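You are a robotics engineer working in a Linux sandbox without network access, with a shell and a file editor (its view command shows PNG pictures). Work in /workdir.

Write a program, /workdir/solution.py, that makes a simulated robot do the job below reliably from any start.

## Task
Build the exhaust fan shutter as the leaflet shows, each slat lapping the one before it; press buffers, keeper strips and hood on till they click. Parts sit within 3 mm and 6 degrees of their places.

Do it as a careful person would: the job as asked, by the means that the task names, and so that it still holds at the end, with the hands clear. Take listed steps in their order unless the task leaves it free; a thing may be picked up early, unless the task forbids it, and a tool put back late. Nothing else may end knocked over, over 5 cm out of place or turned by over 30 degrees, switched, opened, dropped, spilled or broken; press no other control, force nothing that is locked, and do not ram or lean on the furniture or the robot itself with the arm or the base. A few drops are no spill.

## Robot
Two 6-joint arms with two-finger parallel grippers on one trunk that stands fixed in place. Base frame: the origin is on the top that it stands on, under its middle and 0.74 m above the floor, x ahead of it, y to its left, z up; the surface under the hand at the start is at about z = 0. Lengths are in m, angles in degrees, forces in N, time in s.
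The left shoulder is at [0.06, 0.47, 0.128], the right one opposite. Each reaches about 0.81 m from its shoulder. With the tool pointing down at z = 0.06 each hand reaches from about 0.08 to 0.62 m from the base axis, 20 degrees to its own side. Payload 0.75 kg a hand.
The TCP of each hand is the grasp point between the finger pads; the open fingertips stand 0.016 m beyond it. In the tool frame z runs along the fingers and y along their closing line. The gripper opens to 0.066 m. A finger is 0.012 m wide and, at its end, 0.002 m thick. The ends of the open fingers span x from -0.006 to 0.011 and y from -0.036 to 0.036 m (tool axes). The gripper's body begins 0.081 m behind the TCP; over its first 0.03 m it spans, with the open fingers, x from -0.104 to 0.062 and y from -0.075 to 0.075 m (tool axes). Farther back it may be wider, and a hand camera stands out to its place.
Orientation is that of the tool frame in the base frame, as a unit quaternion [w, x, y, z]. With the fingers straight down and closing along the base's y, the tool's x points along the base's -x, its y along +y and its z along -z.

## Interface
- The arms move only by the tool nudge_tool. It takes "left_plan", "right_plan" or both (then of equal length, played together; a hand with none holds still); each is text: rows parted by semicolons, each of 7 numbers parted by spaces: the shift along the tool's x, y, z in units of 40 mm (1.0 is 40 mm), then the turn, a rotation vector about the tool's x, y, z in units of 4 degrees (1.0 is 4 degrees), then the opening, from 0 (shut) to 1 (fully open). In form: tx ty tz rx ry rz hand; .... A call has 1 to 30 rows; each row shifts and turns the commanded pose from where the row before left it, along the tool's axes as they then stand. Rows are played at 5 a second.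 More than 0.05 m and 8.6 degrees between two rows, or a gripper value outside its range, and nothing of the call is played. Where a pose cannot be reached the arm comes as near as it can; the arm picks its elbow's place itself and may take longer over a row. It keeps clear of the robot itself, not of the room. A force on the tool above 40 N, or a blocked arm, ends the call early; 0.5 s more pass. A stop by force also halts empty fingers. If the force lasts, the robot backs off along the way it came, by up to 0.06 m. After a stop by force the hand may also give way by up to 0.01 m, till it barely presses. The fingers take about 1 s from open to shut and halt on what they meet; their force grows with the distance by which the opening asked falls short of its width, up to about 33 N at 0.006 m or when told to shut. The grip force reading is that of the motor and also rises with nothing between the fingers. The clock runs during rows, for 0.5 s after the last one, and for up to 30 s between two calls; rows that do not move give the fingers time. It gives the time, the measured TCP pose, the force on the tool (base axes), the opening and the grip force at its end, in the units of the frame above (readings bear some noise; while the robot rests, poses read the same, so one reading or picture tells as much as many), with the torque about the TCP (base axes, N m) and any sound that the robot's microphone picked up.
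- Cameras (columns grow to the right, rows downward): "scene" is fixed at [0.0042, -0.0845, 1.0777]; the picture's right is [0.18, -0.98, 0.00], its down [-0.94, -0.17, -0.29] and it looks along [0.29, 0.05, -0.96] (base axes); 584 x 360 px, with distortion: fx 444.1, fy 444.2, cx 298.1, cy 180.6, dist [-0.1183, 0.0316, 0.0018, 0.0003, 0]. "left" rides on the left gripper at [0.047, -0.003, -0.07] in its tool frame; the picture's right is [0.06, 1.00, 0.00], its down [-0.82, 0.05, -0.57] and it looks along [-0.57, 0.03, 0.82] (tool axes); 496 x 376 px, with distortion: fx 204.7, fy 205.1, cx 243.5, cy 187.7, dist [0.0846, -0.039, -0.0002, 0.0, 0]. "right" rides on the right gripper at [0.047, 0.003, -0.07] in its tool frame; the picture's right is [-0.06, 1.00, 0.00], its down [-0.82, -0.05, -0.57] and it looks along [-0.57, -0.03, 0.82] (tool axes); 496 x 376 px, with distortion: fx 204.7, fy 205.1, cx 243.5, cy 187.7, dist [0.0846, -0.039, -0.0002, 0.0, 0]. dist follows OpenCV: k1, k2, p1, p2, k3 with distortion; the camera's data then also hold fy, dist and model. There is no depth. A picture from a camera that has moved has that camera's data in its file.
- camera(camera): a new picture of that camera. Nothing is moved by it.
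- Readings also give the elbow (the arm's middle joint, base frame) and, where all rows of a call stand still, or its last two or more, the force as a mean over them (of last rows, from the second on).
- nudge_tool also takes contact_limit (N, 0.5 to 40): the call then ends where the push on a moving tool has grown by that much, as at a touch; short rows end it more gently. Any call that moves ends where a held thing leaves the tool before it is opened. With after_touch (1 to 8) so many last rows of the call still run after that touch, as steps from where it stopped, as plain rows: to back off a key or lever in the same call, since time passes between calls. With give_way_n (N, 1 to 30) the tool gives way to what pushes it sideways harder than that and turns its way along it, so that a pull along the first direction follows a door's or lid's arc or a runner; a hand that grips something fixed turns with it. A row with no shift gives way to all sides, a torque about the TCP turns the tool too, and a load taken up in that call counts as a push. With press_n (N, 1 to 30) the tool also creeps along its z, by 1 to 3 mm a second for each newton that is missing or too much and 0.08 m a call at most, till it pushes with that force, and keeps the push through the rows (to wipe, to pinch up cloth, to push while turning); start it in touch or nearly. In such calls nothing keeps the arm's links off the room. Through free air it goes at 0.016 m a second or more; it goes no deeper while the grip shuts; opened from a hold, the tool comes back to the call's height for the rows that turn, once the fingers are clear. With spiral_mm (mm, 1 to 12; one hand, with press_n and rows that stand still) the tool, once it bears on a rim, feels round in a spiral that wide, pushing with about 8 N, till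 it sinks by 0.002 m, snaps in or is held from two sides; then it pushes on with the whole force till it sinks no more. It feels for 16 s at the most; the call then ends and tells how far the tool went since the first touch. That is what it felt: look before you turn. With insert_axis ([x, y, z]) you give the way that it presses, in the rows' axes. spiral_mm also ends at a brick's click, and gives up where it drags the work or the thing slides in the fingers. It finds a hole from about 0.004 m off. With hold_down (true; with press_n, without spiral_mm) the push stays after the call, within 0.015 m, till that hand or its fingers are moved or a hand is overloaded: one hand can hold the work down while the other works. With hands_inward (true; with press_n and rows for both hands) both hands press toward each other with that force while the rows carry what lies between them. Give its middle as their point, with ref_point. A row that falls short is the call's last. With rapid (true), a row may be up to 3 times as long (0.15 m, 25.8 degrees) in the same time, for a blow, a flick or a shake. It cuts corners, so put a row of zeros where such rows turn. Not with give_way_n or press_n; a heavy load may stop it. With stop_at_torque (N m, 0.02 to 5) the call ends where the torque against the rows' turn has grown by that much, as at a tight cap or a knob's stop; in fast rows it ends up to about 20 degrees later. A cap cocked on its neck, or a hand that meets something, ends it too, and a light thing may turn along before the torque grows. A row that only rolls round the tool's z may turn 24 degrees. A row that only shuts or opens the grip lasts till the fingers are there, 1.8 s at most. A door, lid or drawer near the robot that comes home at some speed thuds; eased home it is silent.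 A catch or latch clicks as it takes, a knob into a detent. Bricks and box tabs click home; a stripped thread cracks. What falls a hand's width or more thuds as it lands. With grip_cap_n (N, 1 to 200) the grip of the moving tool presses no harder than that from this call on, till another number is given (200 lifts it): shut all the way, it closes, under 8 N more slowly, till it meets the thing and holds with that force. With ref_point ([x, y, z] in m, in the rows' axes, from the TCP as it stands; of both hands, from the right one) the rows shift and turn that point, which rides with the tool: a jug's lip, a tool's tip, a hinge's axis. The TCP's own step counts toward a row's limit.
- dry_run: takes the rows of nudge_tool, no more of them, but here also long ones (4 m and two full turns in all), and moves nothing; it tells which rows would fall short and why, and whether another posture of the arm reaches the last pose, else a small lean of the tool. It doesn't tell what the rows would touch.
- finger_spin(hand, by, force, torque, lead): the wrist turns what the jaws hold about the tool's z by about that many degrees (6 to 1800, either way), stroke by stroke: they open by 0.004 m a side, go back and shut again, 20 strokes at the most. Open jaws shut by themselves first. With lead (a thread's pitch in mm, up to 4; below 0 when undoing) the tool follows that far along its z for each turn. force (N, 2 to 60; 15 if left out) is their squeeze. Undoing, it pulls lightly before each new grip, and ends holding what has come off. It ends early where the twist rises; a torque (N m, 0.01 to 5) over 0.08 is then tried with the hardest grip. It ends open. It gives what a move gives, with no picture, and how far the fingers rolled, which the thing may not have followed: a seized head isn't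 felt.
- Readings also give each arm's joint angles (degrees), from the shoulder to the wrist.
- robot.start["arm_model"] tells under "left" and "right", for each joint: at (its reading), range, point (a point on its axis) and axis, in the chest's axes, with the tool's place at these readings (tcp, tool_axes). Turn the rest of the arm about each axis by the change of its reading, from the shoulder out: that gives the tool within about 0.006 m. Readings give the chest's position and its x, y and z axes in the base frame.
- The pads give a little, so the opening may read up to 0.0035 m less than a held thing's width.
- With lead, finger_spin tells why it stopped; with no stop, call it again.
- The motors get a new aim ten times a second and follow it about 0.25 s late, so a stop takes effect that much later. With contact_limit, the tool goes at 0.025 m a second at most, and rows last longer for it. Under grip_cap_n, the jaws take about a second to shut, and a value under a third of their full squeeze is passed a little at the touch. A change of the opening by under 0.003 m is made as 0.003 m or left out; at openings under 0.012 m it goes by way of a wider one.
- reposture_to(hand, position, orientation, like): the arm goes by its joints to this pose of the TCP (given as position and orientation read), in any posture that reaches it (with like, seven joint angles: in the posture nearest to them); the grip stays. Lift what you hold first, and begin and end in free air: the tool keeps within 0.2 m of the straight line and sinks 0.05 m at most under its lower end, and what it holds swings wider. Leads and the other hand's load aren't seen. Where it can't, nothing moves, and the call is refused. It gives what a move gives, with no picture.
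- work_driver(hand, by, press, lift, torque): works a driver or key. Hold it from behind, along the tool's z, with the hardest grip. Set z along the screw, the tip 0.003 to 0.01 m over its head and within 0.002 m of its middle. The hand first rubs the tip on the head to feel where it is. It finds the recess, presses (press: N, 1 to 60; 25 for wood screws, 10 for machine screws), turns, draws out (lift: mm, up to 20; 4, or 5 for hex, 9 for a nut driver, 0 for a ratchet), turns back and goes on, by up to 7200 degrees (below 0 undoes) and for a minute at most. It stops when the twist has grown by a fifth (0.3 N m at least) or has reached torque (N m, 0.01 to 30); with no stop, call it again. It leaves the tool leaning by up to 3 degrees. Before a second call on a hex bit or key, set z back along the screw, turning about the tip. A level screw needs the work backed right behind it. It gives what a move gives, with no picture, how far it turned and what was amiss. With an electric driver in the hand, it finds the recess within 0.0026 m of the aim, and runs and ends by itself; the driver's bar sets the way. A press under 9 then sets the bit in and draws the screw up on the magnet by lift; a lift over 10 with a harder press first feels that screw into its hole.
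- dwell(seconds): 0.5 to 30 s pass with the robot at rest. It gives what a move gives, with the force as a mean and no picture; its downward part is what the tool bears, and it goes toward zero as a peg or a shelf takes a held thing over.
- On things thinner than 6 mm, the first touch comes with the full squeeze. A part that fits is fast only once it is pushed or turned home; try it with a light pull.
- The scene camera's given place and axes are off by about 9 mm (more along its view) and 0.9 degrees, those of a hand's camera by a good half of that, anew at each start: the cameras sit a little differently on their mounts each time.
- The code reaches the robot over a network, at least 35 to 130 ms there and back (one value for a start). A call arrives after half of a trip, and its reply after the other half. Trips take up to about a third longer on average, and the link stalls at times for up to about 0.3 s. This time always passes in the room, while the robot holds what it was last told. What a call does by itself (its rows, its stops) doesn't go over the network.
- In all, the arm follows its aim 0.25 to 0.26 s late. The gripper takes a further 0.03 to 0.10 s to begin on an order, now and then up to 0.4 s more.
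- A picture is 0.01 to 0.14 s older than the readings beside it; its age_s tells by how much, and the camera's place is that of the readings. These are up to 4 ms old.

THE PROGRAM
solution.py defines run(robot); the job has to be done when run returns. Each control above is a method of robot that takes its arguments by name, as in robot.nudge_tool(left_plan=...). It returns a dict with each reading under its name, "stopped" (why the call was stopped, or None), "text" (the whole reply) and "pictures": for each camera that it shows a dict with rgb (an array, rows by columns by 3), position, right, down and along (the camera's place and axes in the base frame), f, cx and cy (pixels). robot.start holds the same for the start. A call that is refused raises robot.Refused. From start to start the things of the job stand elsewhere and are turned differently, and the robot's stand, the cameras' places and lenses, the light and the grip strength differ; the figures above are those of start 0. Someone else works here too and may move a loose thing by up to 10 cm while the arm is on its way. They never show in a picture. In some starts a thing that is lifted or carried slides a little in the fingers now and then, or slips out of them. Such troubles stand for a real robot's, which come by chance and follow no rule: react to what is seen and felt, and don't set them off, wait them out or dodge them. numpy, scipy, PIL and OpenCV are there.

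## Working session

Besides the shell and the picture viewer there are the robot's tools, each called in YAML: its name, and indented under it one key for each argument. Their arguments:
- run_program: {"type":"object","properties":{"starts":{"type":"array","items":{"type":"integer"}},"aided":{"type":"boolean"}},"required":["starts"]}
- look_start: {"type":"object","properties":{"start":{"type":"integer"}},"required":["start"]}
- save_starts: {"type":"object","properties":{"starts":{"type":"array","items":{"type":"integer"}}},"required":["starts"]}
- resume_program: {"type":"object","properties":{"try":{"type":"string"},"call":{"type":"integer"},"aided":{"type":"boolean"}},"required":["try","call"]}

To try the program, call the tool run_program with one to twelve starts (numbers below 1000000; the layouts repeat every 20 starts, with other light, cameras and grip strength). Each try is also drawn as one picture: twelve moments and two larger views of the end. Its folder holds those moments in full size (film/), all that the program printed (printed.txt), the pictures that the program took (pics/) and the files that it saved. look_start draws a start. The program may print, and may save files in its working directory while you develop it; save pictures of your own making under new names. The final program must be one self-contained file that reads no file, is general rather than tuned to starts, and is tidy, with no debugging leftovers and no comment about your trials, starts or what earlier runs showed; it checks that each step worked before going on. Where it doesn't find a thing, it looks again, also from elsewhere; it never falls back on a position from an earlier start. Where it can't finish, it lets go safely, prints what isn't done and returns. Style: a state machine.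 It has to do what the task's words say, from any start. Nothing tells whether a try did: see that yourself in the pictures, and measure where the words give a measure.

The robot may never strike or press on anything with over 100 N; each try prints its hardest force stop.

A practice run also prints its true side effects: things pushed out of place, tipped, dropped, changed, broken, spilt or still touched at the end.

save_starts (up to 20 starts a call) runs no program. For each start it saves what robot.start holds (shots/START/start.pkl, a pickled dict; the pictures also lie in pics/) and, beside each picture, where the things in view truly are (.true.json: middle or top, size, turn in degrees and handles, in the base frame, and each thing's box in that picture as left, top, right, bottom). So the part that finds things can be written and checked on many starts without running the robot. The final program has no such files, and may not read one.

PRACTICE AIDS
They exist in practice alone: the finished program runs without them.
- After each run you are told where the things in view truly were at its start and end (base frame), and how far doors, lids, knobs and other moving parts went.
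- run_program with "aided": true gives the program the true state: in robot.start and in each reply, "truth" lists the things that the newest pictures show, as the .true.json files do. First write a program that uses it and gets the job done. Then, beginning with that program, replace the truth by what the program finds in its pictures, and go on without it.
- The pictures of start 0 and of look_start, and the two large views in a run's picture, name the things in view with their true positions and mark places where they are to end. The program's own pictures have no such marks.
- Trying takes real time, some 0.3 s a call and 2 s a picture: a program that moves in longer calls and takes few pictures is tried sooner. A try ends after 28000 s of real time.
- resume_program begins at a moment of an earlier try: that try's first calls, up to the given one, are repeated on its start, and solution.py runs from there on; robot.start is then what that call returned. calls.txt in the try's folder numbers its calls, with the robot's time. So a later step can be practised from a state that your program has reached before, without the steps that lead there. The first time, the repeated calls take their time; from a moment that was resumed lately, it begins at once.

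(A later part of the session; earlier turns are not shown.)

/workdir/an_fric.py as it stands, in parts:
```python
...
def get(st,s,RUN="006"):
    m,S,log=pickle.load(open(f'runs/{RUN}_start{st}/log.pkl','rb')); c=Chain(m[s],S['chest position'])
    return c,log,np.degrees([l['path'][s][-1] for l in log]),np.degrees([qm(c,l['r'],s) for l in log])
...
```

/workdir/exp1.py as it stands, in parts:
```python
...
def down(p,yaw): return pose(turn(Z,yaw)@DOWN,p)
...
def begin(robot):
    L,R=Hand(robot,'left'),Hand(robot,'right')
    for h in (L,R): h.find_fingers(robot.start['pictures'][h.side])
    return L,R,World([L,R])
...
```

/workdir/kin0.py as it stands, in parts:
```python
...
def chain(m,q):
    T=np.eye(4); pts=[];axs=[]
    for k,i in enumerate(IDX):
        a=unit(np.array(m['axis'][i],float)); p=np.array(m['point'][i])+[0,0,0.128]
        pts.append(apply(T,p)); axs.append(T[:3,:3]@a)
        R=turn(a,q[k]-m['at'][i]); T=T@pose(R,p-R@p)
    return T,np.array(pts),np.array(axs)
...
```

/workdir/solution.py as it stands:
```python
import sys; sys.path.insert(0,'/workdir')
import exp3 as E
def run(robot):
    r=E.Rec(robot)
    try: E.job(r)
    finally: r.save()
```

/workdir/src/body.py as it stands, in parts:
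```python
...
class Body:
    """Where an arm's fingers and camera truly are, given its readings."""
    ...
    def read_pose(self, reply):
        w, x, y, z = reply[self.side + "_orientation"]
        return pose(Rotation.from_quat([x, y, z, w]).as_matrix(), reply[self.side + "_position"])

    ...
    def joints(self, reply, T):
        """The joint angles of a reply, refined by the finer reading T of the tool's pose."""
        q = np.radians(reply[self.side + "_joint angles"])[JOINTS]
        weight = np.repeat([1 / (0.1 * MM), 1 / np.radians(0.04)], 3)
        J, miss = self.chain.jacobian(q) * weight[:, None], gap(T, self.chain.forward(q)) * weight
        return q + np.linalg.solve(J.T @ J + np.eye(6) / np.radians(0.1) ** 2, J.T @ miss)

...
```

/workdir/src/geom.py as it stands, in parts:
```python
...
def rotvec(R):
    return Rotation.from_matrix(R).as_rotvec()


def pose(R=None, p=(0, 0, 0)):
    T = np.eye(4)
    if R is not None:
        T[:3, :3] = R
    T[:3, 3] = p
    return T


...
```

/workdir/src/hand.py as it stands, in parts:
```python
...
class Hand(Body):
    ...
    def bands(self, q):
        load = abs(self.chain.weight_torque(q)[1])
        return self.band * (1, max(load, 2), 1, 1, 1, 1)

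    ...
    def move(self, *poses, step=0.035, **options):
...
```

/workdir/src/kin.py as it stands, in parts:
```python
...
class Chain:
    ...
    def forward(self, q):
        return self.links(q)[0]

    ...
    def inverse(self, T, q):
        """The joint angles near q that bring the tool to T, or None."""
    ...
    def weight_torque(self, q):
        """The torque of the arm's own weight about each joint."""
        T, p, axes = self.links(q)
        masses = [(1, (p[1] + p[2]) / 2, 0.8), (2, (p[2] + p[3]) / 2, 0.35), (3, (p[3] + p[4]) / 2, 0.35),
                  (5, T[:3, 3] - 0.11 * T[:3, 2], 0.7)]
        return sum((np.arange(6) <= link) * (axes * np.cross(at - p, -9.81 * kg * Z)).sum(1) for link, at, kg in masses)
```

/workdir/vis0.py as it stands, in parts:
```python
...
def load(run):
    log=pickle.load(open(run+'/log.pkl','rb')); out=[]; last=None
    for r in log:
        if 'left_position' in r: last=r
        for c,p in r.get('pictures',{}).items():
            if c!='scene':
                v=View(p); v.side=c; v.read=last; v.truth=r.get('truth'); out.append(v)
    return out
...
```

View /workdir/v/m.png

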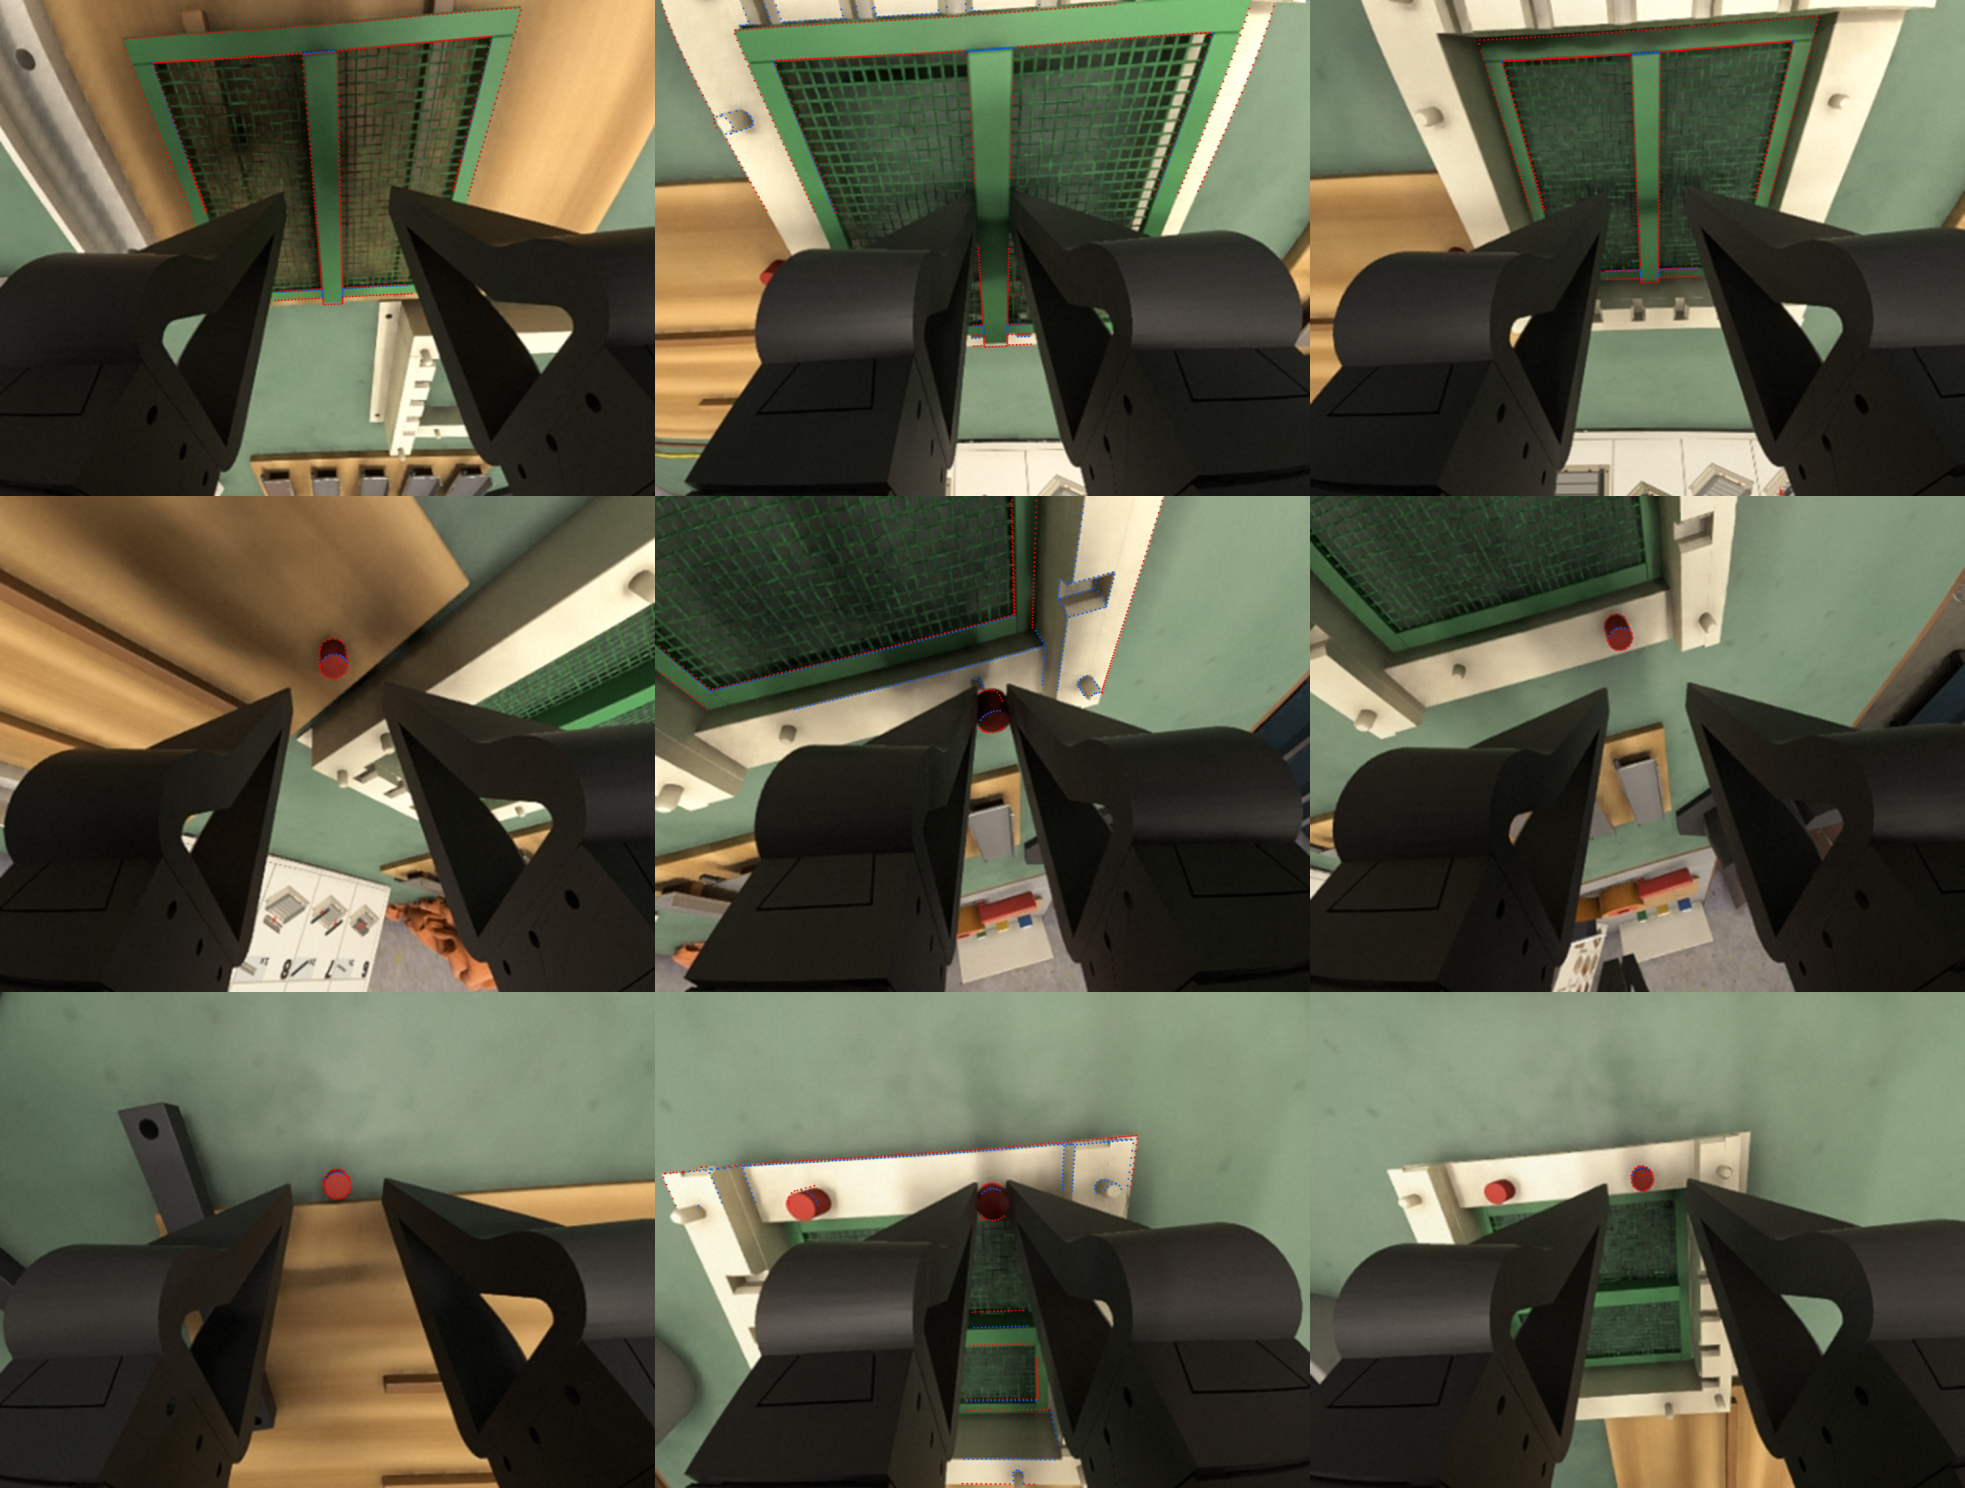

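```bash
cd /workdir; cat > an_lag.py <<'E'
from dev import *
import sys
def lags(run,side):
    log=pickle.load(open(run+'/log.pkl','rb')); B=Body(log[0][2],side)
    T=B.read_pose(log[0][2]); q=B.joints(log[0][2],T); c=q.copy(); out=[]
    for i,(n,k,r) in enumerate(log):
        if n!='nudge_tool' or side+'_plan' not in k: continue
        rows=np.array([[float(x) for x in row.split()] for row in k[side+'_plan'].split(';')]); cs=[c]
        for row in rows:
            T=T@pose(rot(np.radians(4*row[3:6])),row[:3]*.04); c2=B.chain.inverse(T,cs[-1]); cs.append(cs[-1] if c2 is None else c2)
        q0=q; q=B.joints(r,B.read_pose(r)); c=cs[-1]
        reset=bool(r['stopped']) or 'out of reach' in r['text']
        out.append(dict(i=i,cs=np.array(cs),q0=q0,q=q,F=np.array(r[side+'_wrist_force']),reset=reset,w=B.chain.weight_torque(q),width=r[side+'_gripper_width']))
        if reset: T=B.read_pose(r); c=q.copy()
    return out
if __name__=='__main__':
    np.set_printoptions(precision=2,formatter={'float':lambda x:'%6.2f'%x})
    for o in lags(sys.argv[1],sys.argv[2])[int(sys.argv[3]):int(sys.argv[4])]:
        j=[0,1,2,3,4]
        print('%3d %2d'%(o['i'],len(o['cs'])-1),'dc',np.degrees(o['cs'][-1]-o['cs'][0])[j],'dq',np.degrees(o['q']-o['q0'])[j],'lag',np.degrees(o['cs'][-1]-o['q'])[j],'w',o['w'][1:3],'R' if o['reset'] else '')
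E
python an_lag.py runs/011_start7 right 4 72
```

```text
 37 16 dc [  4.67  11.81  -9.48  -0.59  -1.84] dq [  3.99  10.46  -8.96  -0.30  -1.59] lag [  0.23   0.20  -0.30   0.37  -0.28] w [  6.77   3.18] 
 39 11 dc [-26.62 -15.31  21.41   0.27  -6.81] dq [-26.18 -14.13  20.67   0.55  -7.08] lag [ -0.21  -0.98   0.44   0.09  -0.02] w [  5.59   3.10] 
 41  3 dc [  0.81   5.51   2.21  -0.39  -5.54] dq [  0.24   4.05   2.36  -0.15  -5.46] lag [  0.36   0.48   0.29  -0.15  -0.10] w [  5.78   2.96] 
 43  2 dc [  0.01   0.48   0.00  -0.21  -0.45] dq [  0.05   0.38   0.21  -0.23  -0.68] lag [  0.33   0.58   0.08  -0.12   0.13] w [  5.80   2.95] 
 44  4 dc [  0.15   2.05   2.25  -0.50  -4.21] dq [  0.33   2.17   1.80  -0.53  -3.63] lag [  0.15   0.46   0.54  -0.10  -0.45] w [  5.87   2.84] 
 45  2 dc [ -0.00   0.00   0.00  -0.34  -0.13] dq [ -0.05   0.04   0.06  -0.17  -0.10] lag [  0.20   0.42   0.48  -0.27  -0.48] w [  5.87   2.84] 
 46  2 dc [ -0.00   0.00   0.00  -0.04  -0.24] dq [  0.06   0.23  -0.01  -0.09  -0.11] lag [  0.13   0.19   0.48  -0.22  -0.61] w [  5.88   2.83] 
 47  2 dc [  0.00  -1.59   0.02  -0.14  -0.10] dq [  0.04  -0.24   0.10  -0.35  -0.41] lag [  0.10  -1.16   0.40  -0.02  -0.29] w [  5.87   2.84] 
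 48  2 dc [ -0.00  -0.10   0.00   0.41   0.00] dq [ -0.09  -0.10   0.04   0.29  -0.06] lag [  0.19  -1.16   0.36   0.10  -0.24] w [  5.87   2.85] 
 49  3 dc [  0.00   0.00   0.00   0.00   0.00] dq [  0.05  -0.03  -0.00   0.03   0.02] lag [  0.15  -1.14   0.36   0.07  -0.25] w [  5.87   2.85] 
 50  5 dc [  0.00  -3.95  -4.90   0.10   8.47] dq [  0.05  -4.01  -3.87  -0.01   7.65] lag [  0.10  -1.08  -0.67   0.18   0.57] w [  5.73   3.03] 
 52 18 dc [ 27.57  21.36 -34.20   0.98  14.87] dq [ 27.66  20.25 -34.69   0.73  15.60] lag [ -0.00   0.03  -0.17   0.42  -0.16] w [  7.36   3.21] 
 54  4 dc [ -0.38   0.86   5.48   0.23  -6.60] dq [ -0.19   0.56   5.06   0.19  -6.42] lag [ -0.19   0.33   0.25   0.46  -0.35] w [  7.36   3.17] 
 55  2 dc [ -0.00   0.00  -0.00   0.02  -0.22] dq [  0.04   0.19   0.07  -0.09  -0.30] lag [ -0.23   0.14   0.18   0.58  -0.27] w [  7.37   3.17] 
 56  2 dc [ -0.01  -2.11   0.02   0.02  -0.01] dq [ -0.05  -0.74   0.47   0.07  -0.38] lag [ -0.20  -1.23  -0.26   0.53   0.10] w [  7.33   3.18] 
 57  2 dc [  0.01   1.98  -0.02   0.11   0.01] dq [  0.02   0.53  -0.13   0.03   0.24] lag [ -0.20   0.22  -0.16   0.61  -0.13] w [  7.35   3.17] 
 58  2 dc [ -0.02  -1.98   0.02   0.00  -0.34] dq [ -0.01  -0.02  -0.56  -0.01   0.24] lag [ -0.21  -1.74   0.43   0.63  -0.72] w [  7.36   3.18] 
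 59  2 dc [  0.00   0.00   0.06   0.08   0.00] dq [ -0.00  -0.06   0.02   0.03  -0.07] lag [ -0.21  -1.69   0.46   0.68  -0.65] w [  7.36   3.18] 
 60  2 dc [  0.00   0.00   0.23  -0.00   0.00] dq [ -0.03  -0.00   0.07   0.07  -0.28] lag [ -0.18  -1.68   0.62   0.61  -0.37] w [  7.36   3.18] 
 61  2 dc [  0.00  -0.00   0.00  -0.00   0.66] dq [ -0.05  -0.17   0.36   0.18   0.48] lag [ -0.14  -1.51   0.25   0.43  -0.19] w [  7.34   3.17] 
 62  2 dc [  0.00   0.00  -0.00   0.00  -0.85] dq [  0.03  -0.01   0.02  -0.04  -0.27] lag [ -0.17  -1.49   0.23   0.47  -0.77] w [  7.34   3.17] 
 64  2 dc [ -0.00  -0.00  -0.00   0.00  -0.12] dq [ -0.02  -0.02  -0.07   0.05  -0.50] lag [ -0.14  -1.47   0.30   0.43  -0.38] w [  7.35   3.18] 
 65  2 dc [  0.00   0.00   0.00  -0.00   0.83] dq [ -0.02   0.00  -0.07  -0.11   0.73] lag [ -0.12  -1.48   0.37   0.53  -0.29] w [  7.34   3.18] 
 66  2 dc [  0.02   1.64  -0.04   0.32  -0.58] dq [  0.03   0.06  -0.00   0.13  -0.87] lag [ -0.13   0.11   0.33   0.72   0.00] w [  7.35   3.18] 
 67  2 dc [  0.00   0.06   0.00  -0.00   0.77] dq [  0.01   0.17  -0.02  -0.06   0.90] lag [ -0.15  -0.00   0.35   0.78  -0.12] w [  7.35   3.17] 
 68  2 dc [  0.00  -0.00   0.00   0.00  -0.47] dq [ -0.02   0.05   0.10   0.36  -0.10] lag [ -0.13  -0.05   0.25   0.42  -0.49] w [  7.35   3.17] 
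 69  2 dc [ -0.02  -1.99   0.03  -0.35  -0.20] dq [ -0.03  -0.32  -0.04  -0.38  -0.51] lag [ -0.12  -1.72   0.33   0.44  -0.18] w [  7.35   3.18] 
 70  2 dc [  0.00   0.00   0.52   0.00   0.00] dq [  0.04  -0.05   0.03  -0.23   0.08] lag [ -0.16  -1.67   0.82   0.67  -0.26] w [  7.34   3.18] 
 71  2 dc [  0.00   0.00   0.25   0.30   0.00] dq [  0.01  -0.03   0.29   0.16   0.02] lag [ -0.16  -1.64   0.78   0.81  -0.28] w [  7.34   3.18] 
 73  5 dc [ -0.06   2.65   0.72   0.16  -1.40] dq [ -0.17   0.74   1.57   0.55  -1.80] lag [ -0.05   0.26  -0.06   0.43   0.12] w [  7.34   3.14] 
 74  4 dc [  0.27   0.69   1.01  -0.30  -1.73] dq [  0.03   0.76   0.87  -0.07  -1.39] lag [  0.19   0.19   0.09   0.20  -0.22] w [  7.36   3.11] 
 75  4 dc [  0.03   0.76   0.91   0.01  -1.68] dq [  0.05   0.62   0.39  -0.03  -1.27] lag [  0.17   0.33   0.61   0.24  -0.63] w [  7.38   3.10] 
 76  4 dc [ -0.20  -1.16  -0.22   0.41   0.50] dq [ -0.00   0.00  -0.00   0.01   0.00] lag [ -0.02  -0.83   0.39   0.64  -0.14] w [  7.38   3.10] 
 77  3 dc [  0.00   0.00   0.00   0.00   0.00] dq [  0.01   0.00  -0.00  -0.10  -0.03] lag [ -0.03  -0.83   0.39   0.74  -0.11] w [  7.39   3.10] 
 78  6 dc [ -0.07  -3.63  -5.30  -0.02   7.71] dq [ -0.06  -2.88  -4.33   0.17   7.42] lag [ -0.04  -1.57  -0.58   0.56   0.17] w [  7.31   3.19] 
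 80 13 dc [-20.77 -45.94  44.34  -0.50   2.79] dq [-20.42 -47.12  43.60  -0.15   2.70] lag [ -0.38  -0.39   0.16   0.20   0.26] w [  3.46   3.23] 
 82 12 dc [ 12.16  18.70  -0.62  -6.66 -32.03] dq [ 11.54  17.88   0.06  -6.65 -31.32] lag [  0.24   0.43  -0.52   0.20  -0.44] w [  4.99   3.11] 
 84  3 dc [  0.38   4.08   4.05  -1.32  -7.56] dq [  0.31   4.15   3.22  -1.49  -7.84] lag [  0.31   0.35   0.31   0.37  -0.16] w [  5.16   2.92] 
 86  2 dc [  0.09   0.71  -0.00   0.00  -0.18] dq [  0.10   0.92  -0.04   0.03  -0.01] lag [  0.30   0.14   0.35   0.35  -0.32] w [  5.20   2.88] 
 87  4 dc [  0.02   2.43   1.86  -0.67  -4.86] dq [  0.01   2.30   1.71  -0.48  -4.90] lag [  0.32   0.27   0.51   0.15  -0.28] w [  5.28   2.76] 
 88  2 dc [  0.00   0.00   0.23  -0.14  -0.00] dq [  0.19  -0.01   0.18  -0.65  -0.31] lag [  0.14   0.28   0.55   0.67   0.03] w [  5.27   2.76] 
 89  2 dc [  0.00   0.08  -0.00  -0.25   0.42] dq [  0.00  -0.01   0.02  -0.02   0.00] lag [  0.14   0.37   0.53   0.44   0.45] w [  5.27   2.76] 
 90  2 dc [  0.00   0.13   0.00  -0.14   0.49] dq [  0.12   0.04  -0.10  -0.39   0.43] lag [  0.01   0.47   0.64   0.70   0.51] w [  5.27   2.76] 
 91  2 dc [  0.00   0.10   0.00  -0.00   0.22] dq [ -0.03  -0.01  -0.00   0.11   0.09] lag [  0.05   0.58   0.64   0.58   0.64] w [  5.27   2.76] 
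 92  3 dc [  0.00   0.00   0.00   0.00   0.00] dq [  0.62  -0.04   0.00   0.44   0.21] lag [ -0.57   0.61   0.64   0.14   0.43] w [  5.27   2.76] 
 93  5 dc [ -0.07  -6.22  -4.80   1.90   8.85] dq [ -0.46  -4.66  -3.39   1.47   8.80] lag [ -0.18  -0.94  -0.77   0.58   0.49] w [  5.11   2.99] 
 95 12 dc [  9.61  31.61 -50.62  19.65  18.06] dq [  9.36  30.84 -51.73  19.14  19.15] lag [  0.06  -0.16   0.34   1.09  -0.60] w [  7.74   3.37] 
 97  4 dc [ -0.98   1.23   4.87   2.95  -5.06] dq [ -0.63   1.00   4.61   2.98  -5.18] lag [ -0.29   0.07   0.59   1.06  -0.47] w [  7.73   3.32] 
 98  2 dc [ -0.11  -2.11   0.05   0.01  -0.17] dq [ -0.33  -0.36   0.41   0.55  -0.40] lag [ -0.06  -1.68   0.23   0.51  -0.24] w [  7.72   3.32] 
 99  2 dc [ -0.00   0.00  -0.00   0.66  -0.19] dq [  0.02  -0.11   0.12   0.42  -0.53] lag [ -0.09  -1.57   0.11   0.76   0.10] w [  7.72   3.32] 
100  2 dc [  0.00  -0.00   0.00  -0.50   0.44] dq [  0.02   0.02  -0.07  -0.24   0.55] lag [ -0.11  -1.59   0.18   0.49  -0.01] w [  7.71   3.32] 
101  2 dc [  0.00  -0.00   0.00  -0.15  -0.37] dq [  0.01  -0.06   0.07  -0.56   0.08] lag [ -0.11  -1.53   0.11   0.90  -0.46] w [  7.71   3.32] 
102  2 dc [ -0.00  -0.00   0.00   0.49  -0.25] dq [ -0.03   0.03  -0.02   0.58  -0.56] lag [ -0.08  -1.56   0.12   0.81  -0.14] w [  7.72   3.32] 
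103  2 dc [  0.00  -0.00   0.00  -0.29   0.45] dq [  0.02  -0.06   0.03   0.01   0.53] lag [ -0.10  -1.50   0.09   0.51  -0.23] w [  7.71   3.32] 
104  2 dc [  0.00   0.00  -0.00  -0.21  -0.47] dq [  0.00  -0.03  -0.05  -0.42  -0.44] lag [ -0.10  -1.47   0.14   0.73  -0.26] w [  7.71   3.33] 
105  2 dc [  0.00   0.00   0.72   0.44   0.01] dq [ -0.03  -0.02   0.13   0.61  -0.02] lag [ -0.07  -1.45   0.72   0.56  -0.23] w [  7.71   3.32] 
107  2 dc [  0.00   0.00  -0.00  -0.51   0.50] dq [  0.01  -0.10   0.73  -0.34   0.06] lag [ -0.08  -1.35  -0.00   0.39   0.22] w [  7.69   3.31] 
108  2 dc [ -0.00  -0.00  -0.62  -0.00  -0.00] dq [ -0.01   0.01  -0.52  -0.04   0.53] lag [ -0.07  -1.35  -0.10   0.43  -0.31] w [  7.70   3.31] 
109  2 dc [  0.00   0.00  -0.00   0.00  -0.30] dq [ -0.02  -0.02  -0.44  -0.01   0.07] lag [ -0.05  -1.34   0.34   0.44  -0.68] w [  7.70   3.32] 
110  2 dc [  0.01   1.76  -0.03   0.00   0.09] dq [  0.02   0.37   0.22  -0.34  -0.59] lag [ -0.06   0.06   0.09   0.79  -0.00] w [  7.72   3.32] 
111  2 dc [ -0.00  -0.00  -0.69   0.15   0.84] dq [  0.01   0.07  -0.14   0.31   0.65] lag [ -0.07  -0.02  -0.47   0.63   0.20] w [  7.72   3.31] 
112  2 dc [ -0.00   0.00  -0.37  -0.00   0.19] dq [  0.01  -0.01  -0.44  -0.03   0.44] lag [ -0.08  -0.00  -0.39   0.66  -0.05] w [  7.72   3.32] 
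113  2 dc [ -0.00   0.00  -0.00  -0.00  -0.45] dq [ -0.01   0.04  -0.11  -0.01   0.03] lag [ -0.07  -0.04  -0.28   0.67  -0.53] w [  7.72   3.32] 
115  2 dc [ -0.32   0.47   0.78   0.83  -0.13] dq [ -0.21   0.21   0.52   0.74  -0.78] lag [ -0.18   0.21  -0.02   0.76   0.12] w [  7.73   3.31] 
116  2 dc [ -0.00   0.21  -0.52   0.08  -0.25] dq [ -0.04   0.17  -0.04   0.25   0.06] lag [ -0.14   0.25  -0.50   0.58  -0.18] w [  7.73   3.31] 
117  3 dc [  0.01   0.24   1.12   0.01  -0.76] dq [ -0.00   0.03   0.20  -0.10  -0.69] lag [ -0.13   0.45   0.42   0.69  -0.25] w [  7.74   3.31] 
118  4 dc [  0.17  -0.48   0.03  -0.36   0.02] dq [ -0.00  -0.00   0.03  -0.04  -0.09] lag [  0.04  -0.02   0.43   0.36  -0.15] w [  7.74   3.31] 
119  4 dc [  0.01   0.80   0.45  -0.22   0.10] dq [  0.01  -0.10   0.20  -0.12  -0.31] lag [  0.03   0.88   0.68   0.26   0.26] w [  7.73   3.31] 
```

```bash
cd /workdir; cat runs/007_start0/solution.py; cat runs/006_start0/solution.py; cat an_fric.py; head -c 1500 runs/007_start0/printed.txt
```

```text
import sys; sys.path.insert(0,'/workdir')
from src.kin import *
import pickle
def tool(r,side):
    q=r[side+'_orientation']; return pose(Rotation.from_quat([q[1],q[2],q[3],q[0]]).as_matrix(),r[side+'_position'])
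def run(robot):
    S=robot.start; rng=np.random.default_rng(0); log=[]
    ch={s:Chain(S['arm_model'][s],S['chest position']) for s in ('left','right')}
    cmd={s:tool(S,s) for s in ch}; qc={s:ch[s].inverse(cmd[s],ch[s].zero) for s in ch}
    def go(Ts,tag,n=None,hold=0):
        n=n or int(max(max(np.linalg.norm(gap(Ts[s],cmd[s])[:3])/0.03,np.linalg.norm(gap(Ts[s],cmd[s])[3:])/0.13) for s in Ts))+1
        kw={}; path={s:[] for s in Ts}
        for s in Ts:
            d=gap(Ts[s],cmd[s]); T0=cmd[s]; rows=[]
            for i in range(1,n+1+hold):
                T=nudged(T0,d*min(i,n)/n); D=inv(cmd[s])@T; rows.append(' '.join('%.6f'%v for v in np.r_[D[:3,3]/0.04,np.degrees(rotvec(D[:3,:3]))/4,1])); cmd[s]=T
                qc[s]=ch[s].inverse(T,qc[s]); path[s].append(qc[s])
            kw[s+'_plan']=';'.join(rows)
        r=robot.nudge_tool(**kw)
        if 'reach' in r['text'] or r['stopped']: print(tag,r['text'][:200])
        log.append(dict(tag=tag,path=path,cmd=dict(cmd),r={k:v for k,v in r.items() if k!='pictures'}))
    P={'left':(0.23,0.12,0.1),'right':(0.23,-0.12,0.1)}
    go({s:pose(DOWN,P[s]) for s in ch},'big'); q0=dict(qc); A=np.radians([1.2,1.2,1.2,2.4,2.4,2.4])*[1,-1,-1,1,1,1]
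    for k in range(6): go(dict(cmd),'zero')
    for a in np.arange(1,41)*0.02: go({s:ch[s].forward(q0[s]+a*A) for s in ch},'fine')
    for k in range(14): go({s:ch[s].forward(q0[s]+(2 if k%2 else -2)*A) for s in ch},'ab',n=3)
    for k in range(14): go({s:pose(DOWN,np.array(P[s])+[0,0,0.02*(k%2)]) for s in ch},'ud',n=4)
    for k in range(30): go({s:pose(DOWN,np.array(P[s])+[0,0,0.02-0.001*k]) for s in ch},'down',n=1)
    pickle.dump((S['arm_model'],{k:v for k,v in S.items() if k!='pictures'},log),open('log.pkl','wb'))
import sys; sys.path.insert(0,'/workdir')
from src.kin import *
import pickle
def tool(r,side):
    q=r[side+'_orientation']; return pose(Rotation.from_quat([q[1],q[2],q[3],q[0]]).as_matrix(),r[side+'_position'])
def run(robot):
    S=robot.start; rng=np.random.default_rng(0); log=[]
    ch={s:Chain(S['arm_model'][s],S['chest position']) for s in ('left','right')}
    cmd={s:tool(S,s) for s in ch}; qc={s:ch[s].inverse(cmd[s],ch[s].zero) for s in ch}
    def go(Ts,tag,n=None,hold=0):
        n=n or int(max(max(np.linalg.norm(gap(Ts[s],cmd[s])[:3])/0.03,np.linalg.norm(gap(Ts[s],cmd[s])[3:])/0.13) for s in Ts))+1
        kw={}; path={s:[] for s in Ts}
        for s in Ts:
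            d=gap(Ts[s],cmd[s]); T0=cmd[s]; rows=[]
            for i in range(1,n+1+hold):
                T=nudged(T0,d*min(i,n)/n); D=inv(cmd[s])@T; rows.append(' '.join('%.6f'%v for v in np.r_[D[:3,3]/0.04,np.degrees(rotvec(D[:3,:3]))/4,1])); cmd[s]=T
                qc[s]=ch[s].inverse(T,qc[s]); path[s].append(qc[s])
            kw[s+'_plan']=';'.join(rows)
        r=robot.nudge_tool(**kw)
        if 'reach' in r['text'] or r['stopped']: print(tag,r['text'][:200])
        log.append(dict(tag=tag,path=path,cmd=dict(cmd),r={k:v for k,v in r.items() if k!='pictures'}))
    for P in ({'left':(0.23,0.12,0.1),'right':(0.23,-0.12,0.1)},{'left':(0.3,0.3,0.1),'right':(0.3,-0.3,0.1)},{'left':(0.52,0.2,0.1),'right':(0.5,-0.2,0.1)}):
        T0={s:pose(DOWN,P[s]) for s in ch}
        go(T0,'big'); q0=dict(qc)
        if P['left'][0]<0.25:
            for a in list(np.arange(0,1.01,0.125))+list(np.arange(0.875,-1.01,-0.125))+list(np.arange(-0.875,0.01,0.125)):
                go({s:ch[s].forward(q0[s]+a*np.radians([1.2,1.2,1.2,2.4,2.4,2.4])*[1,-1,-1,1,1,1]) for s in ch},'ramp')
            go(dict(cmd),'wait',hold=15)
        for k in range(22):
            sc=rng.choice([0.3,1,2])
            go({s:ch[s].forward(q0[s]+sc*np.radians(rng.uniform(-1,1,6)*[1.5,1.5,1.5,3,3,3])) for s in ch},'rand',n=int(rng.choice([2,4]))+int(sc>1))
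            if k%7==0: go(dict(cmd),'wait',hold=3)
    pickle.dump((S['arm_model'],{k:v for k,v in S.items() if k!='pictures'},log),open('log.pkl','wb'))
from src.kin import *
import pickle,sys
np.set_printoptions(linewidth=200,suppress=True,precision=2)
def tool(r,side):
    q=r[side+'_orientation']; return pose(Rotation.from_quat([q[1],q[2],q[3],q[0]]).as_matrix(),r[side+'_position'])
def qm(c,r,s):
    q=np.radians(r[s+'_joint angles'])[JOINTS]; return c.inverse(tool(r,s),q)
def get(st,s,RUN="006"):
    m,S,log=pickle.load(open(f'runs/{RUN}_start{st}/log.pkl','rb')); c=Chain(m[s],S['chest position'])
    return c,log,np.degrees([l['path'][s][-1] for l in log]),np.degrees([qm(c,l['r'],s) for l in log])
if __name__=='__main__':
    c,log,C,M=get(0,'left')
    for i in range(0,48):
        if i<36 and i%2: continue
        print(log[i]['tag'],C[i]-C[0],'|',M[i]-C[0],'|',C[i]-M[i],log[i]['r']['left_wrist_force'],log[i]['r']['t'])
```

```bash
cd /workdir; python - <<'E'
from an_fric import *
np.set_printoptions(precision=2,formatter={'float':lambda x:'%6.2f'%x})
c,log,C,M=get(0,'left','007')
for i in list(range(1,47,2))+list(range(47,55))+list(range(61,68))+list(range(75,105)):
    T=c.forward(np.radians(M[i])); print(i,log[i]['tag'],'dc',(C[i]-C[i-1])[:5],'dq',(M[i]-M[i-1])[:5],'lag',(C[i]-M[i])[:5],T[:3,3]*1e3)
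E
```

```text
1 zero dc [  0.00   0.00   0.00   0.00   0.00] dq [ -0.01   0.04   0.04   0.00  -0.09] lag [ -0.01   0.67  -0.05   0.12  -0.06] [230.20 120.30 104.30]
3 zero dc [  0.00   0.00   0.00   0.00   0.00] dq [  0.01  -0.01   0.05  -0.00  -0.04] lag [ -0.01   0.73  -0.19   0.12   0.03] [230.00 120.70 104.00]
5 zero dc [  0.00   0.00   0.00   0.00   0.00] dq [ -0.01  -0.00   0.04   0.00  -0.04] lag [ -0.04   0.67  -0.17   0.17  -0.04] [229.90 120.80 103.70]
7 fine dc [  0.02  -0.02  -0.02   0.05   0.05] dq [ -0.01  -0.00   0.04   0.00  -0.04] lag [ -0.01   0.63  -0.26   0.22   0.09] [229.90 120.90 103.30]
9 fine dc [  0.02  -0.02  -0.02   0.05   0.05] dq [  0.05  -0.00   0.02  -0.00  -0.02] lag [ -0.01   0.58  -0.34   0.32   0.22] [229.60 120.80 103.10]
11 fine dc [  0.02  -0.02  -0.02   0.05   0.05] dq [  0.00   0.00   0.00   0.00   0.00] lag [  0.05   0.52  -0.38   0.41   0.32] [229.70 120.80 103.10]
13 fine dc [  0.02  -0.02  -0.02   0.05   0.05] dq [  0.07   0.11  -0.07   0.06   0.11] lag [ -0.00   0.41  -0.41   0.45   0.31] [228.80 120.70 102.70]
15 fine dc [  0.02  -0.02  -0.02   0.05   0.05] dq [ -0.04   0.02  -0.03   0.28   0.00] lag [  0.00   0.33  -0.41   0.33   0.28] [227.80 120.40 102.80]
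17 fine dc [  0.02  -0.02  -0.02   0.05   0.05] dq [  0.01   0.02  -0.02  -0.00   0.01] lag [  0.04   0.26  -0.40   0.42   0.35] [227.80 120.20 102.90]
19 fine dc [  0.02  -0.02  -0.02   0.05   0.05] dq [ -0.01   0.02  -0.04  -0.00   0.03] lag [  0.06   0.22  -0.42   0.57   0.30] [227.70 120.50 103.10]
21 fine dc [  0.02  -0.02  -0.02   0.05   0.05] dq [  0.00  -0.01  -0.01  -0.00   0.02] lag [ -0.03   0.21  -0.47   0.67   0.37] [226.80 120.20 103.30]
23 fine dc [  0.02  -0.02  -0.02   0.05   0.05] dq [  0.01   0.03  -0.11   0.01   0.33] lag [  0.01   0.08  -0.31   0.48   0.08] [225.80 120.00 103.80]
25 fine dc [  0.02  -0.02  -0.02   0.05   0.05] dq [  0.01   0.01  -0.03  -0.00   0.02] lag [  0.04   0.02  -0.30   0.58   0.13] [225.80 119.80 104.00]
27 fine dc [  0.02  -0.02  -0.02   0.05   0.05] dq [  0.12  -0.03   0.04   0.06   0.14] lag [ -0.07  -0.02  -0.36   0.61   0.08] [224.40 119.80 104.00]
29 fine dc [  0.02  -0.02  -0.02   0.05   0.05] dq [  0.02   0.04  -0.08  -0.05   0.14] lag [ -0.02  -0.05  -0.27   0.71   0.02] [224.50 119.60 104.80]
31 fine dc [  0.02  -0.02  -0.02   0.05   0.05] dq [ -0.01  -0.05   0.03   0.39   0.06] lag [ -0.03  -0.06  -0.27   0.36  -0.16] [222.50 119.40 105.30]
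33 fine dc [  0.02  -0.02  -0.02   0.05   0.05] dq [  0.06  -0.02   0.01  -0.11  -0.04] lag [ -0.06  -0.11  -0.25   0.57  -0.08] [222.50 119.10 105.60]
35 fine dc [  0.02  -0.02  -0.02   0.05   0.05] dq [  0.07  -0.01  -0.02   0.00   0.04] lag [ -0.00  -0.20  -0.18   0.61   0.05] [222.70 118.40 105.90]
37 fine dc [  0.02  -0.02  -0.02   0.05   0.05] dq [  0.01   0.01  -0.03  -0.00   0.02] lag [  0.02  -0.26  -0.17   0.71   0.10] [222.60 118.20 106.10]
39 fine dc [  0.02  -0.02  -0.02   0.05   0.05] dq [  0.04   0.06  -0.12   0.28   0.30] lag [  0.01  -0.35  -0.12   0.52  -0.11] [221.20 118.10 106.30]
41 fine dc [  0.02  -0.02  -0.02   0.05   0.05] dq [  0.00   0.00   0.00   0.00   0.00] lag [  0.05  -0.33  -0.24   0.57   0.10] [221.00 118.00 106.40]
43 fine dc [  0.02  -0.02  -0.02   0.05   0.05] dq [  0.07  -0.08   0.09   0.00  -0.01] lag [  0.06  -0.24  -0.42   0.55   0.14] [220.10 118.50 106.70]
45 fine dc [  0.02  -0.02  -0.02   0.05   0.05] dq [  0.07  -0.03   0.02   0.00   0.01] lag [  0.03  -0.27  -0.44   0.65   0.19] [219.60 118.30 107.00]
47 ab dc [ -3.36   3.36   3.36  -6.72  -6.72] dq [ -3.31   2.50   2.23  -5.99  -5.82] lag [ -0.00   0.57   0.71  -0.04  -0.71] [259.40 131.10  80.00]
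48 ab dc [  4.80  -4.80  -4.80   9.60   9.60] dq [  4.92  -3.42  -3.66   8.92   8.89] lag [ -0.13  -0.81  -0.43   0.65   0.00] [199.50 112.50 121.00]
49 ab dc [ -4.80   4.80   4.80  -9.60  -9.60] dq [ -5.00   3.20   4.16  -9.03  -9.48] lag [  0.07   0.79   0.22   0.08  -0.12] [259.80 132.00  79.20]
50 ab dc [  4.80  -4.80  -4.80   9.60   9.60] dq [  4.89  -3.35  -4.13   9.27   9.35] lag [ -0.02  -0.66  -0.45   0.40   0.14] [199.60 112.10 121.90]
51 ab dc [ -4.80   4.80   4.80  -9.60  -9.60] dq [ -4.67   3.41   4.20  -9.34  -9.36] lag [ -0.15   0.73   0.15   0.14  -0.11] [258.50 131.70  78.50]
52 ab dc [  4.80  -4.80  -4.80   9.60   9.60] dq [  4.91  -3.61  -3.75   9.08   9.11] lag [ -0.26  -0.46  -0.90   0.66   0.38] [198.30 113.20 121.00]
53 ab dc [ -4.80   4.80   4.80  -9.60  -9.60] dq [ -5.00   3.88   3.32  -8.96  -8.90] lag [ -0.07   0.47   0.58   0.02  -0.32] [259.40 130.50  78.70]
54 ab dc [  4.80  -4.80  -4.80   9.60   9.60] dq [  4.89  -3.32  -3.63   9.08   8.70] lag [ -0.16  -1.01  -0.60   0.55   0.58] [199.50 111.30 118.80]
61 ud dc [ -2.40   2.40   2.40  -4.80  -4.80] dq [ -2.37   1.33   1.05  -4.65  -3.96] lag [ -0.25   0.57   0.43   0.40  -0.45] [230.10 118.90 106.00]
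62 ud dc [  0.00  -1.30  -2.27  -0.00   3.57] dq [ -0.10  -0.01  -1.35   0.09   3.05] lag [ -0.14  -0.72  -0.49   0.31   0.08] [229.00 122.20 112.70]
63 ud dc [ -0.00   1.30   2.27   0.00  -3.57] dq [ -0.11  -0.03   1.63   0.03  -3.24] lag [ -0.04   0.61   0.15   0.28  -0.26] [230.70 120.10 104.90]
64 ud dc [  0.00  -1.30  -2.27  -0.00   3.57] dq [  0.08   0.03  -1.68  -0.14   3.25] lag [ -0.12  -0.72  -0.43   0.42   0.07] [229.60 122.20 113.00]
65 ud dc [ -0.00   1.30   2.27   0.00  -3.57] dq [ -0.06   0.01   1.43   0.03  -3.08] lag [ -0.06   0.58   0.40   0.39  -0.42] [231.20 119.50 105.90]
66 ud dc [  0.00  -1.30  -2.27  -0.00   3.57] dq [ -0.03  -0.07  -1.13   0.08   2.88] lag [ -0.03  -0.66  -0.74   0.31   0.27] [229.40 123.10 111.90]
67 ud dc [ -0.00   1.30   2.27   0.00  -3.57] dq [  0.05   0.24   0.80  -0.08  -2.73] lag [ -0.08   0.40   0.73   0.39  -0.57] [231.60 118.40 106.30]
75 down dc [  0.00   0.00   0.00   0.00   0.00] dq [ -0.01  -0.02  -0.07  -0.00   0.09] lag [  0.01  -0.74  -0.30   0.31  -0.09] [230.10 122.30 113.50]
76 down dc [ -0.00   0.06   0.12   0.00  -0.18] dq [  0.01  -0.02  -0.01   0.00   0.03] lag [ -0.00  -0.66  -0.17   0.31  -0.30] [230.00 122.30 113.70]
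77 down dc [ -0.00   0.06   0.12   0.00  -0.18] dq [  0.02  -0.04   0.02  -0.06  -0.13] lag [ -0.02  -0.56  -0.07   0.37  -0.35] [230.20 122.00 113.90]
78 down dc [ -0.00   0.06   0.12   0.00  -0.18] dq [ -0.03  -0.03   0.02   0.05  -0.09] lag [  0.00  -0.46   0.03   0.31  -0.44] [230.30 121.80 114.00]
79 down dc [ -0.00   0.06   0.12   0.00  -0.18] dq [  0.00  -0.01  -0.03   0.05  -0.32] lag [  0.00  -0.39   0.17   0.26  -0.30] [230.70 120.60 114.20]
80 down dc [ -0.00   0.06   0.12   0.00  -0.18] dq [  0.01  -0.09   0.04  -0.00  -0.21] lag [ -0.00  -0.24   0.25   0.27  -0.27] [230.90 120.10 114.60]
81 down dc [ -0.00   0.06   0.12   0.00  -0.18] dq [  0.05   0.05  -0.05  -0.11  -0.05] lag [ -0.06  -0.23   0.42   0.38  -0.40] [231.10 119.70 114.50]
82 down dc [ -0.00   0.06   0.12   0.00  -0.18] dq [  0.01  -0.02   0.03  -0.00  -0.01] lag [ -0.06  -0.14   0.50   0.38  -0.57] [231.00 119.80 114.50]
83 down dc [ -0.00   0.06   0.12   0.00  -0.18] dq [  0.03   0.03   0.06  -0.06  -0.24] lag [ -0.10  -0.11   0.56   0.43  -0.50] [231.20 119.30 114.00]
84 down dc [ -0.00   0.06   0.11   0.00  -0.18] dq [ -0.05  -0.05   0.14   0.11  -0.30] lag [ -0.05  -0.00   0.53   0.33  -0.38] [231.30 119.00 113.60]
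85 down dc [ -0.00   0.06   0.11   0.00  -0.18] dq [ -0.01   0.03   0.04  -0.05   0.03] lag [ -0.04   0.03   0.61   0.38  -0.59] [231.40 119.40 113.20]
86 down dc [ -0.00   0.07   0.11   0.00  -0.18] dq [  0.00  -0.05   0.28   0.05  -0.33] lag [ -0.04   0.15   0.44   0.33  -0.44] [231.10 119.60 112.20]
87 down dc [ -0.00   0.07   0.11   0.00  -0.18] dq [ -0.01  -0.01   0.21  -0.00  -0.21] lag [ -0.03   0.22   0.34   0.33  -0.42] [231.00 120.00 111.20]
88 down dc [ -0.00   0.07   0.11   0.00  -0.18] dq [ -0.01   0.05   0.14   0.05  -0.29] lag [ -0.02   0.24   0.32   0.28  -0.31] [231.00 119.70 110.20]
89 down dc [ -0.00   0.07   0.11   0.00  -0.18] dq [ -0.03   0.01   0.09   0.05  -0.20] lag [  0.01   0.30   0.34   0.22  -0.28] [231.10 119.50 109.70]
90 down dc [ -0.00   0.07   0.11   0.00  -0.18] dq [  0.03   0.00   0.12  -0.11  -0.17] lag [ -0.03   0.37   0.33   0.33  -0.29] [231.20 119.60 109.10]
91 down dc [ -0.00   0.07   0.11   0.00  -0.18] dq [  0.00   0.01   0.02  -0.00  -0.04] lag [ -0.03   0.42   0.41   0.33  -0.43] [231.20 119.60 108.90]
92 down dc [ -0.00   0.07   0.11   0.00  -0.18] dq [ -0.01   0.09   0.20  -0.00  -0.29] lag [ -0.02   0.40   0.32   0.34  -0.32] [231.20 119.70 107.30]
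93 down dc [ -0.00   0.07   0.11   0.00  -0.18] dq [ -0.01   0.02   0.08  -0.00  -0.10] lag [ -0.01   0.45   0.35   0.34  -0.40] [231.20 119.80 106.80]
94 down dc [ -0.00   0.07   0.11   0.00  -0.18] dq [  0.03   0.04   0.00  -0.00  -0.04] lag [ -0.04   0.48   0.46   0.34  -0.53] [231.10 119.60 106.50]
95 down dc [ -0.00   0.07   0.11   0.00  -0.18] dq [  0.01   0.08   0.08   0.05  -0.26] lag [ -0.05   0.47   0.49   0.28  -0.45] [231.10 119.10 105.60]
96 down dc [ -0.00   0.07   0.11   0.00  -0.18] dq [  0.00  -0.03   0.19   0.00  -0.16] lag [ -0.05   0.57   0.41   0.28  -0.48] [230.90 119.50 104.90]
97 down dc [ -0.00   0.07   0.11   0.00  -0.18] dq [ -0.03   0.07   0.12   0.00  -0.20] lag [ -0.01   0.57   0.40   0.28  -0.46] [231.10 119.60 103.80]
98 down dc [ -0.00   0.07   0.11   0.00  -0.18] dq [ -0.01  -0.01   0.15  -0.00  -0.15] lag [ -0.01   0.65   0.35   0.28  -0.49] [231.00 119.90 103.10]
99 down dc [ -0.00   0.07   0.11   0.00  -0.18] dq [  0.01   0.28   0.04  -0.00  -0.32] lag [ -0.01   0.44   0.41   0.28  -0.34] [231.30 119.20 101.00]
100 down dc [ -0.00   0.07   0.10   0.00  -0.18] dq [ -0.00   0.07  -0.00  -0.00  -0.07] lag [ -0.01   0.44   0.52   0.28  -0.45] [231.40 119.00 100.50]
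101 down dc [ -0.00   0.07   0.10   0.00  -0.18] dq [  0.00  -0.00   0.11   0.05  -0.21] lag [ -0.01   0.52   0.51   0.23  -0.42] [231.30 118.80 100.00]
102 down dc [ -0.00   0.07   0.10   0.00  -0.18] dq [ -0.01   0.13   0.06  -0.00  -0.20] lag [  0.00   0.46   0.55   0.23  -0.40] [231.50 118.60  98.80]
103 down dc [ -0.00   0.07   0.10   0.00  -0.18] dq [  0.02   0.07   0.31  -0.06  -0.28] lag [ -0.02   0.46   0.35   0.28  -0.30] [231.20 119.30  96.80]
104 down dc [ -0.00   0.08   0.10   0.00  -0.18] dq [ -0.03  -0.01   0.10   0.05  -0.19] lag [  0.01   0.55   0.35   0.23  -0.28] [231.30 119.20  96.40]
```

```bash
cd /workdir; cat > exp2.py <<'E'
from exp1 import *
def job(robot):
    L,R,W=begin(robot); rng=np.random.default_rng(1)
    L.move(down((0.24,0.1,0.1),0)); R.move(down((0.24,-0.08,0.1),0))
    H=(L,R); q0=[h.q.copy() for h in H]
    for k in range(96):
        n=(1,3,8,20)[k%4]; kw={}
        for h,z in zip(H,q0):
            d=np.radians(rng.uniform(0.15,0.7,6))*np.where(rng.uniform(-1,1,6)>(h.q-z)/np.radians(1.5),1,-1)*(rng.uniform(size=6)<0.6)
            s=np.sign(d); b=h.bands(h.q)
            if not hasattr(h,'bias'): h.bias=np.zeros(6); h.true=h.command.copy()
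            end=np.where(s!=0,h.q+d+s*b+h.bias,h.command); mid=np.where((s!=0)&(s*(end-d-h.command)>0),end-d,h.command)
            cs=[h.command+(mid-h.command)*(i+1)/n for i in range(min(n,4))] if n<=4 else [h.command+(mid-h.command)*(i+1)/4 for i in range(4)]
            cs+=[mid+(end-mid)*(i+1)/n for i in range(n)]
            aim=h.chain.forward(h.command); rows=[]
            for c in cs:
                g=h.chain.forward(c); D=inv(aim)@g; aim=g; rows.append(' '.join('%.6f'%v for v in np.r_[D[:3,3]/0.04,np.degrees(rotvec(D[:3,:3]))/4,1]))
            kw[h.side+'_plan']=';'.join(rows); h.command=end; h.want=h.q+d; h.s=s
        r=robot.nudge_tool(**kw)
        for h in H:
            h.q=h.joints(r,h.read_pose(r)); h.bias+=0.3*(h.want-h.q)*(h.s!=0)
E
sed -i 's/import exp3 as E/import exp2 as E/' solution.py
```

```text
(no output)
```

run_program:
  starts: [1]
  aided: true

```text
start 1: the program ran to its end; ended at 271 s after 98 calls; force stops 0; side effects: none; picture: runs/012_start1/film.png
truly, at the start (base frame, m): shutter frame middle [0.259, 0.019, 0.022], turned -9.0 degrees; shutter slat middle [0.175, 0.256, 0.024], turned -93.0 degrees; shutter slat middle [0.239, 0.253, 0.024], turned -93.0 degrees; shutter slat middle [0.302, 0.249, 0.024], turned -93.0 degrees; shutter slat middle [0.366, 0.246, 0.024], turned -93.0 degrees; shutter slat middle [0.43, 0.243, 0.024], turned -93.0 degrees; insect screen middle [0.315, -0.205, 0.024], turned -90.0 degrees; rubber buffer middle [0.172, -0.2, 0.015], turned -166.0 degrees; rubber buffer middle [0.153, -0.253, 0.006], turned 3.0 degrees; keeper strip middle [0.275, -0.317, 0.015], turned -90.0 degrees; keeper strip middle [0.282, -0.451, 0.011], turned -15.0 degrees; rain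 hood middle [0.425, -0.225, 0.027], turned -90.0 degrees; leaflet middle [0.59, 0.003, 0.133], turned -88.0 degrees; trim board middle [0.3, -0.255, 0.008], turned -90.0 degrees; slat board middle [0.303, 0.249, 0.011], turned -93.0 degrees; brown plug middle [0.475, -0.268, 0.006], turned 0.0 degrees
truly, at the end (base frame, m): shutter frame middle [0.259, 0.019, 0.022], turned -9.0 degrees; shutter slat middle [0.175, 0.256, 0.024], turned -93.0 degrees; shutter slat middle [0.239, 0.253, 0.024], turned -93.0 degrees; shutter slat middle [0.302, 0.249, 0.024], turned -93.0 degrees; shutter slat middle [0.366, 0.246, 0.024], turned -93.0 degrees; shutter slat middle [0.43, 0.243, 0.024], turned -93.0 degrees; insect screen middle [0.315, -0.205, 0.024], turned -90.0 degrees; rubber buffer middle [0.172, -0.2, 0.015], turned -166.0 degrees; rubber buffer middle [0.153, -0.253, 0.006], turned 3.0 degrees; keeper strip middle [0.275, -0.317, 0.015], turned -90.0 degrees; keeper strip middle [0.282, -0.451, 0.011], turned -15.0 degrees; rain hood middle [0.425, -0.225, 0.027], turned -90.0 degrees; slat board middle [0.303, 0.249, 0.011], turned -93.0 degrees; trim board middle [0.3, -0.255, 0.008], turned -90.0 degrees; brown plug middle [0.475, -0.268, 0.006], turned 0.0 degrees; yellow plug middle [0.504, -0.268, 0.006], turned 0.0 degrees
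```

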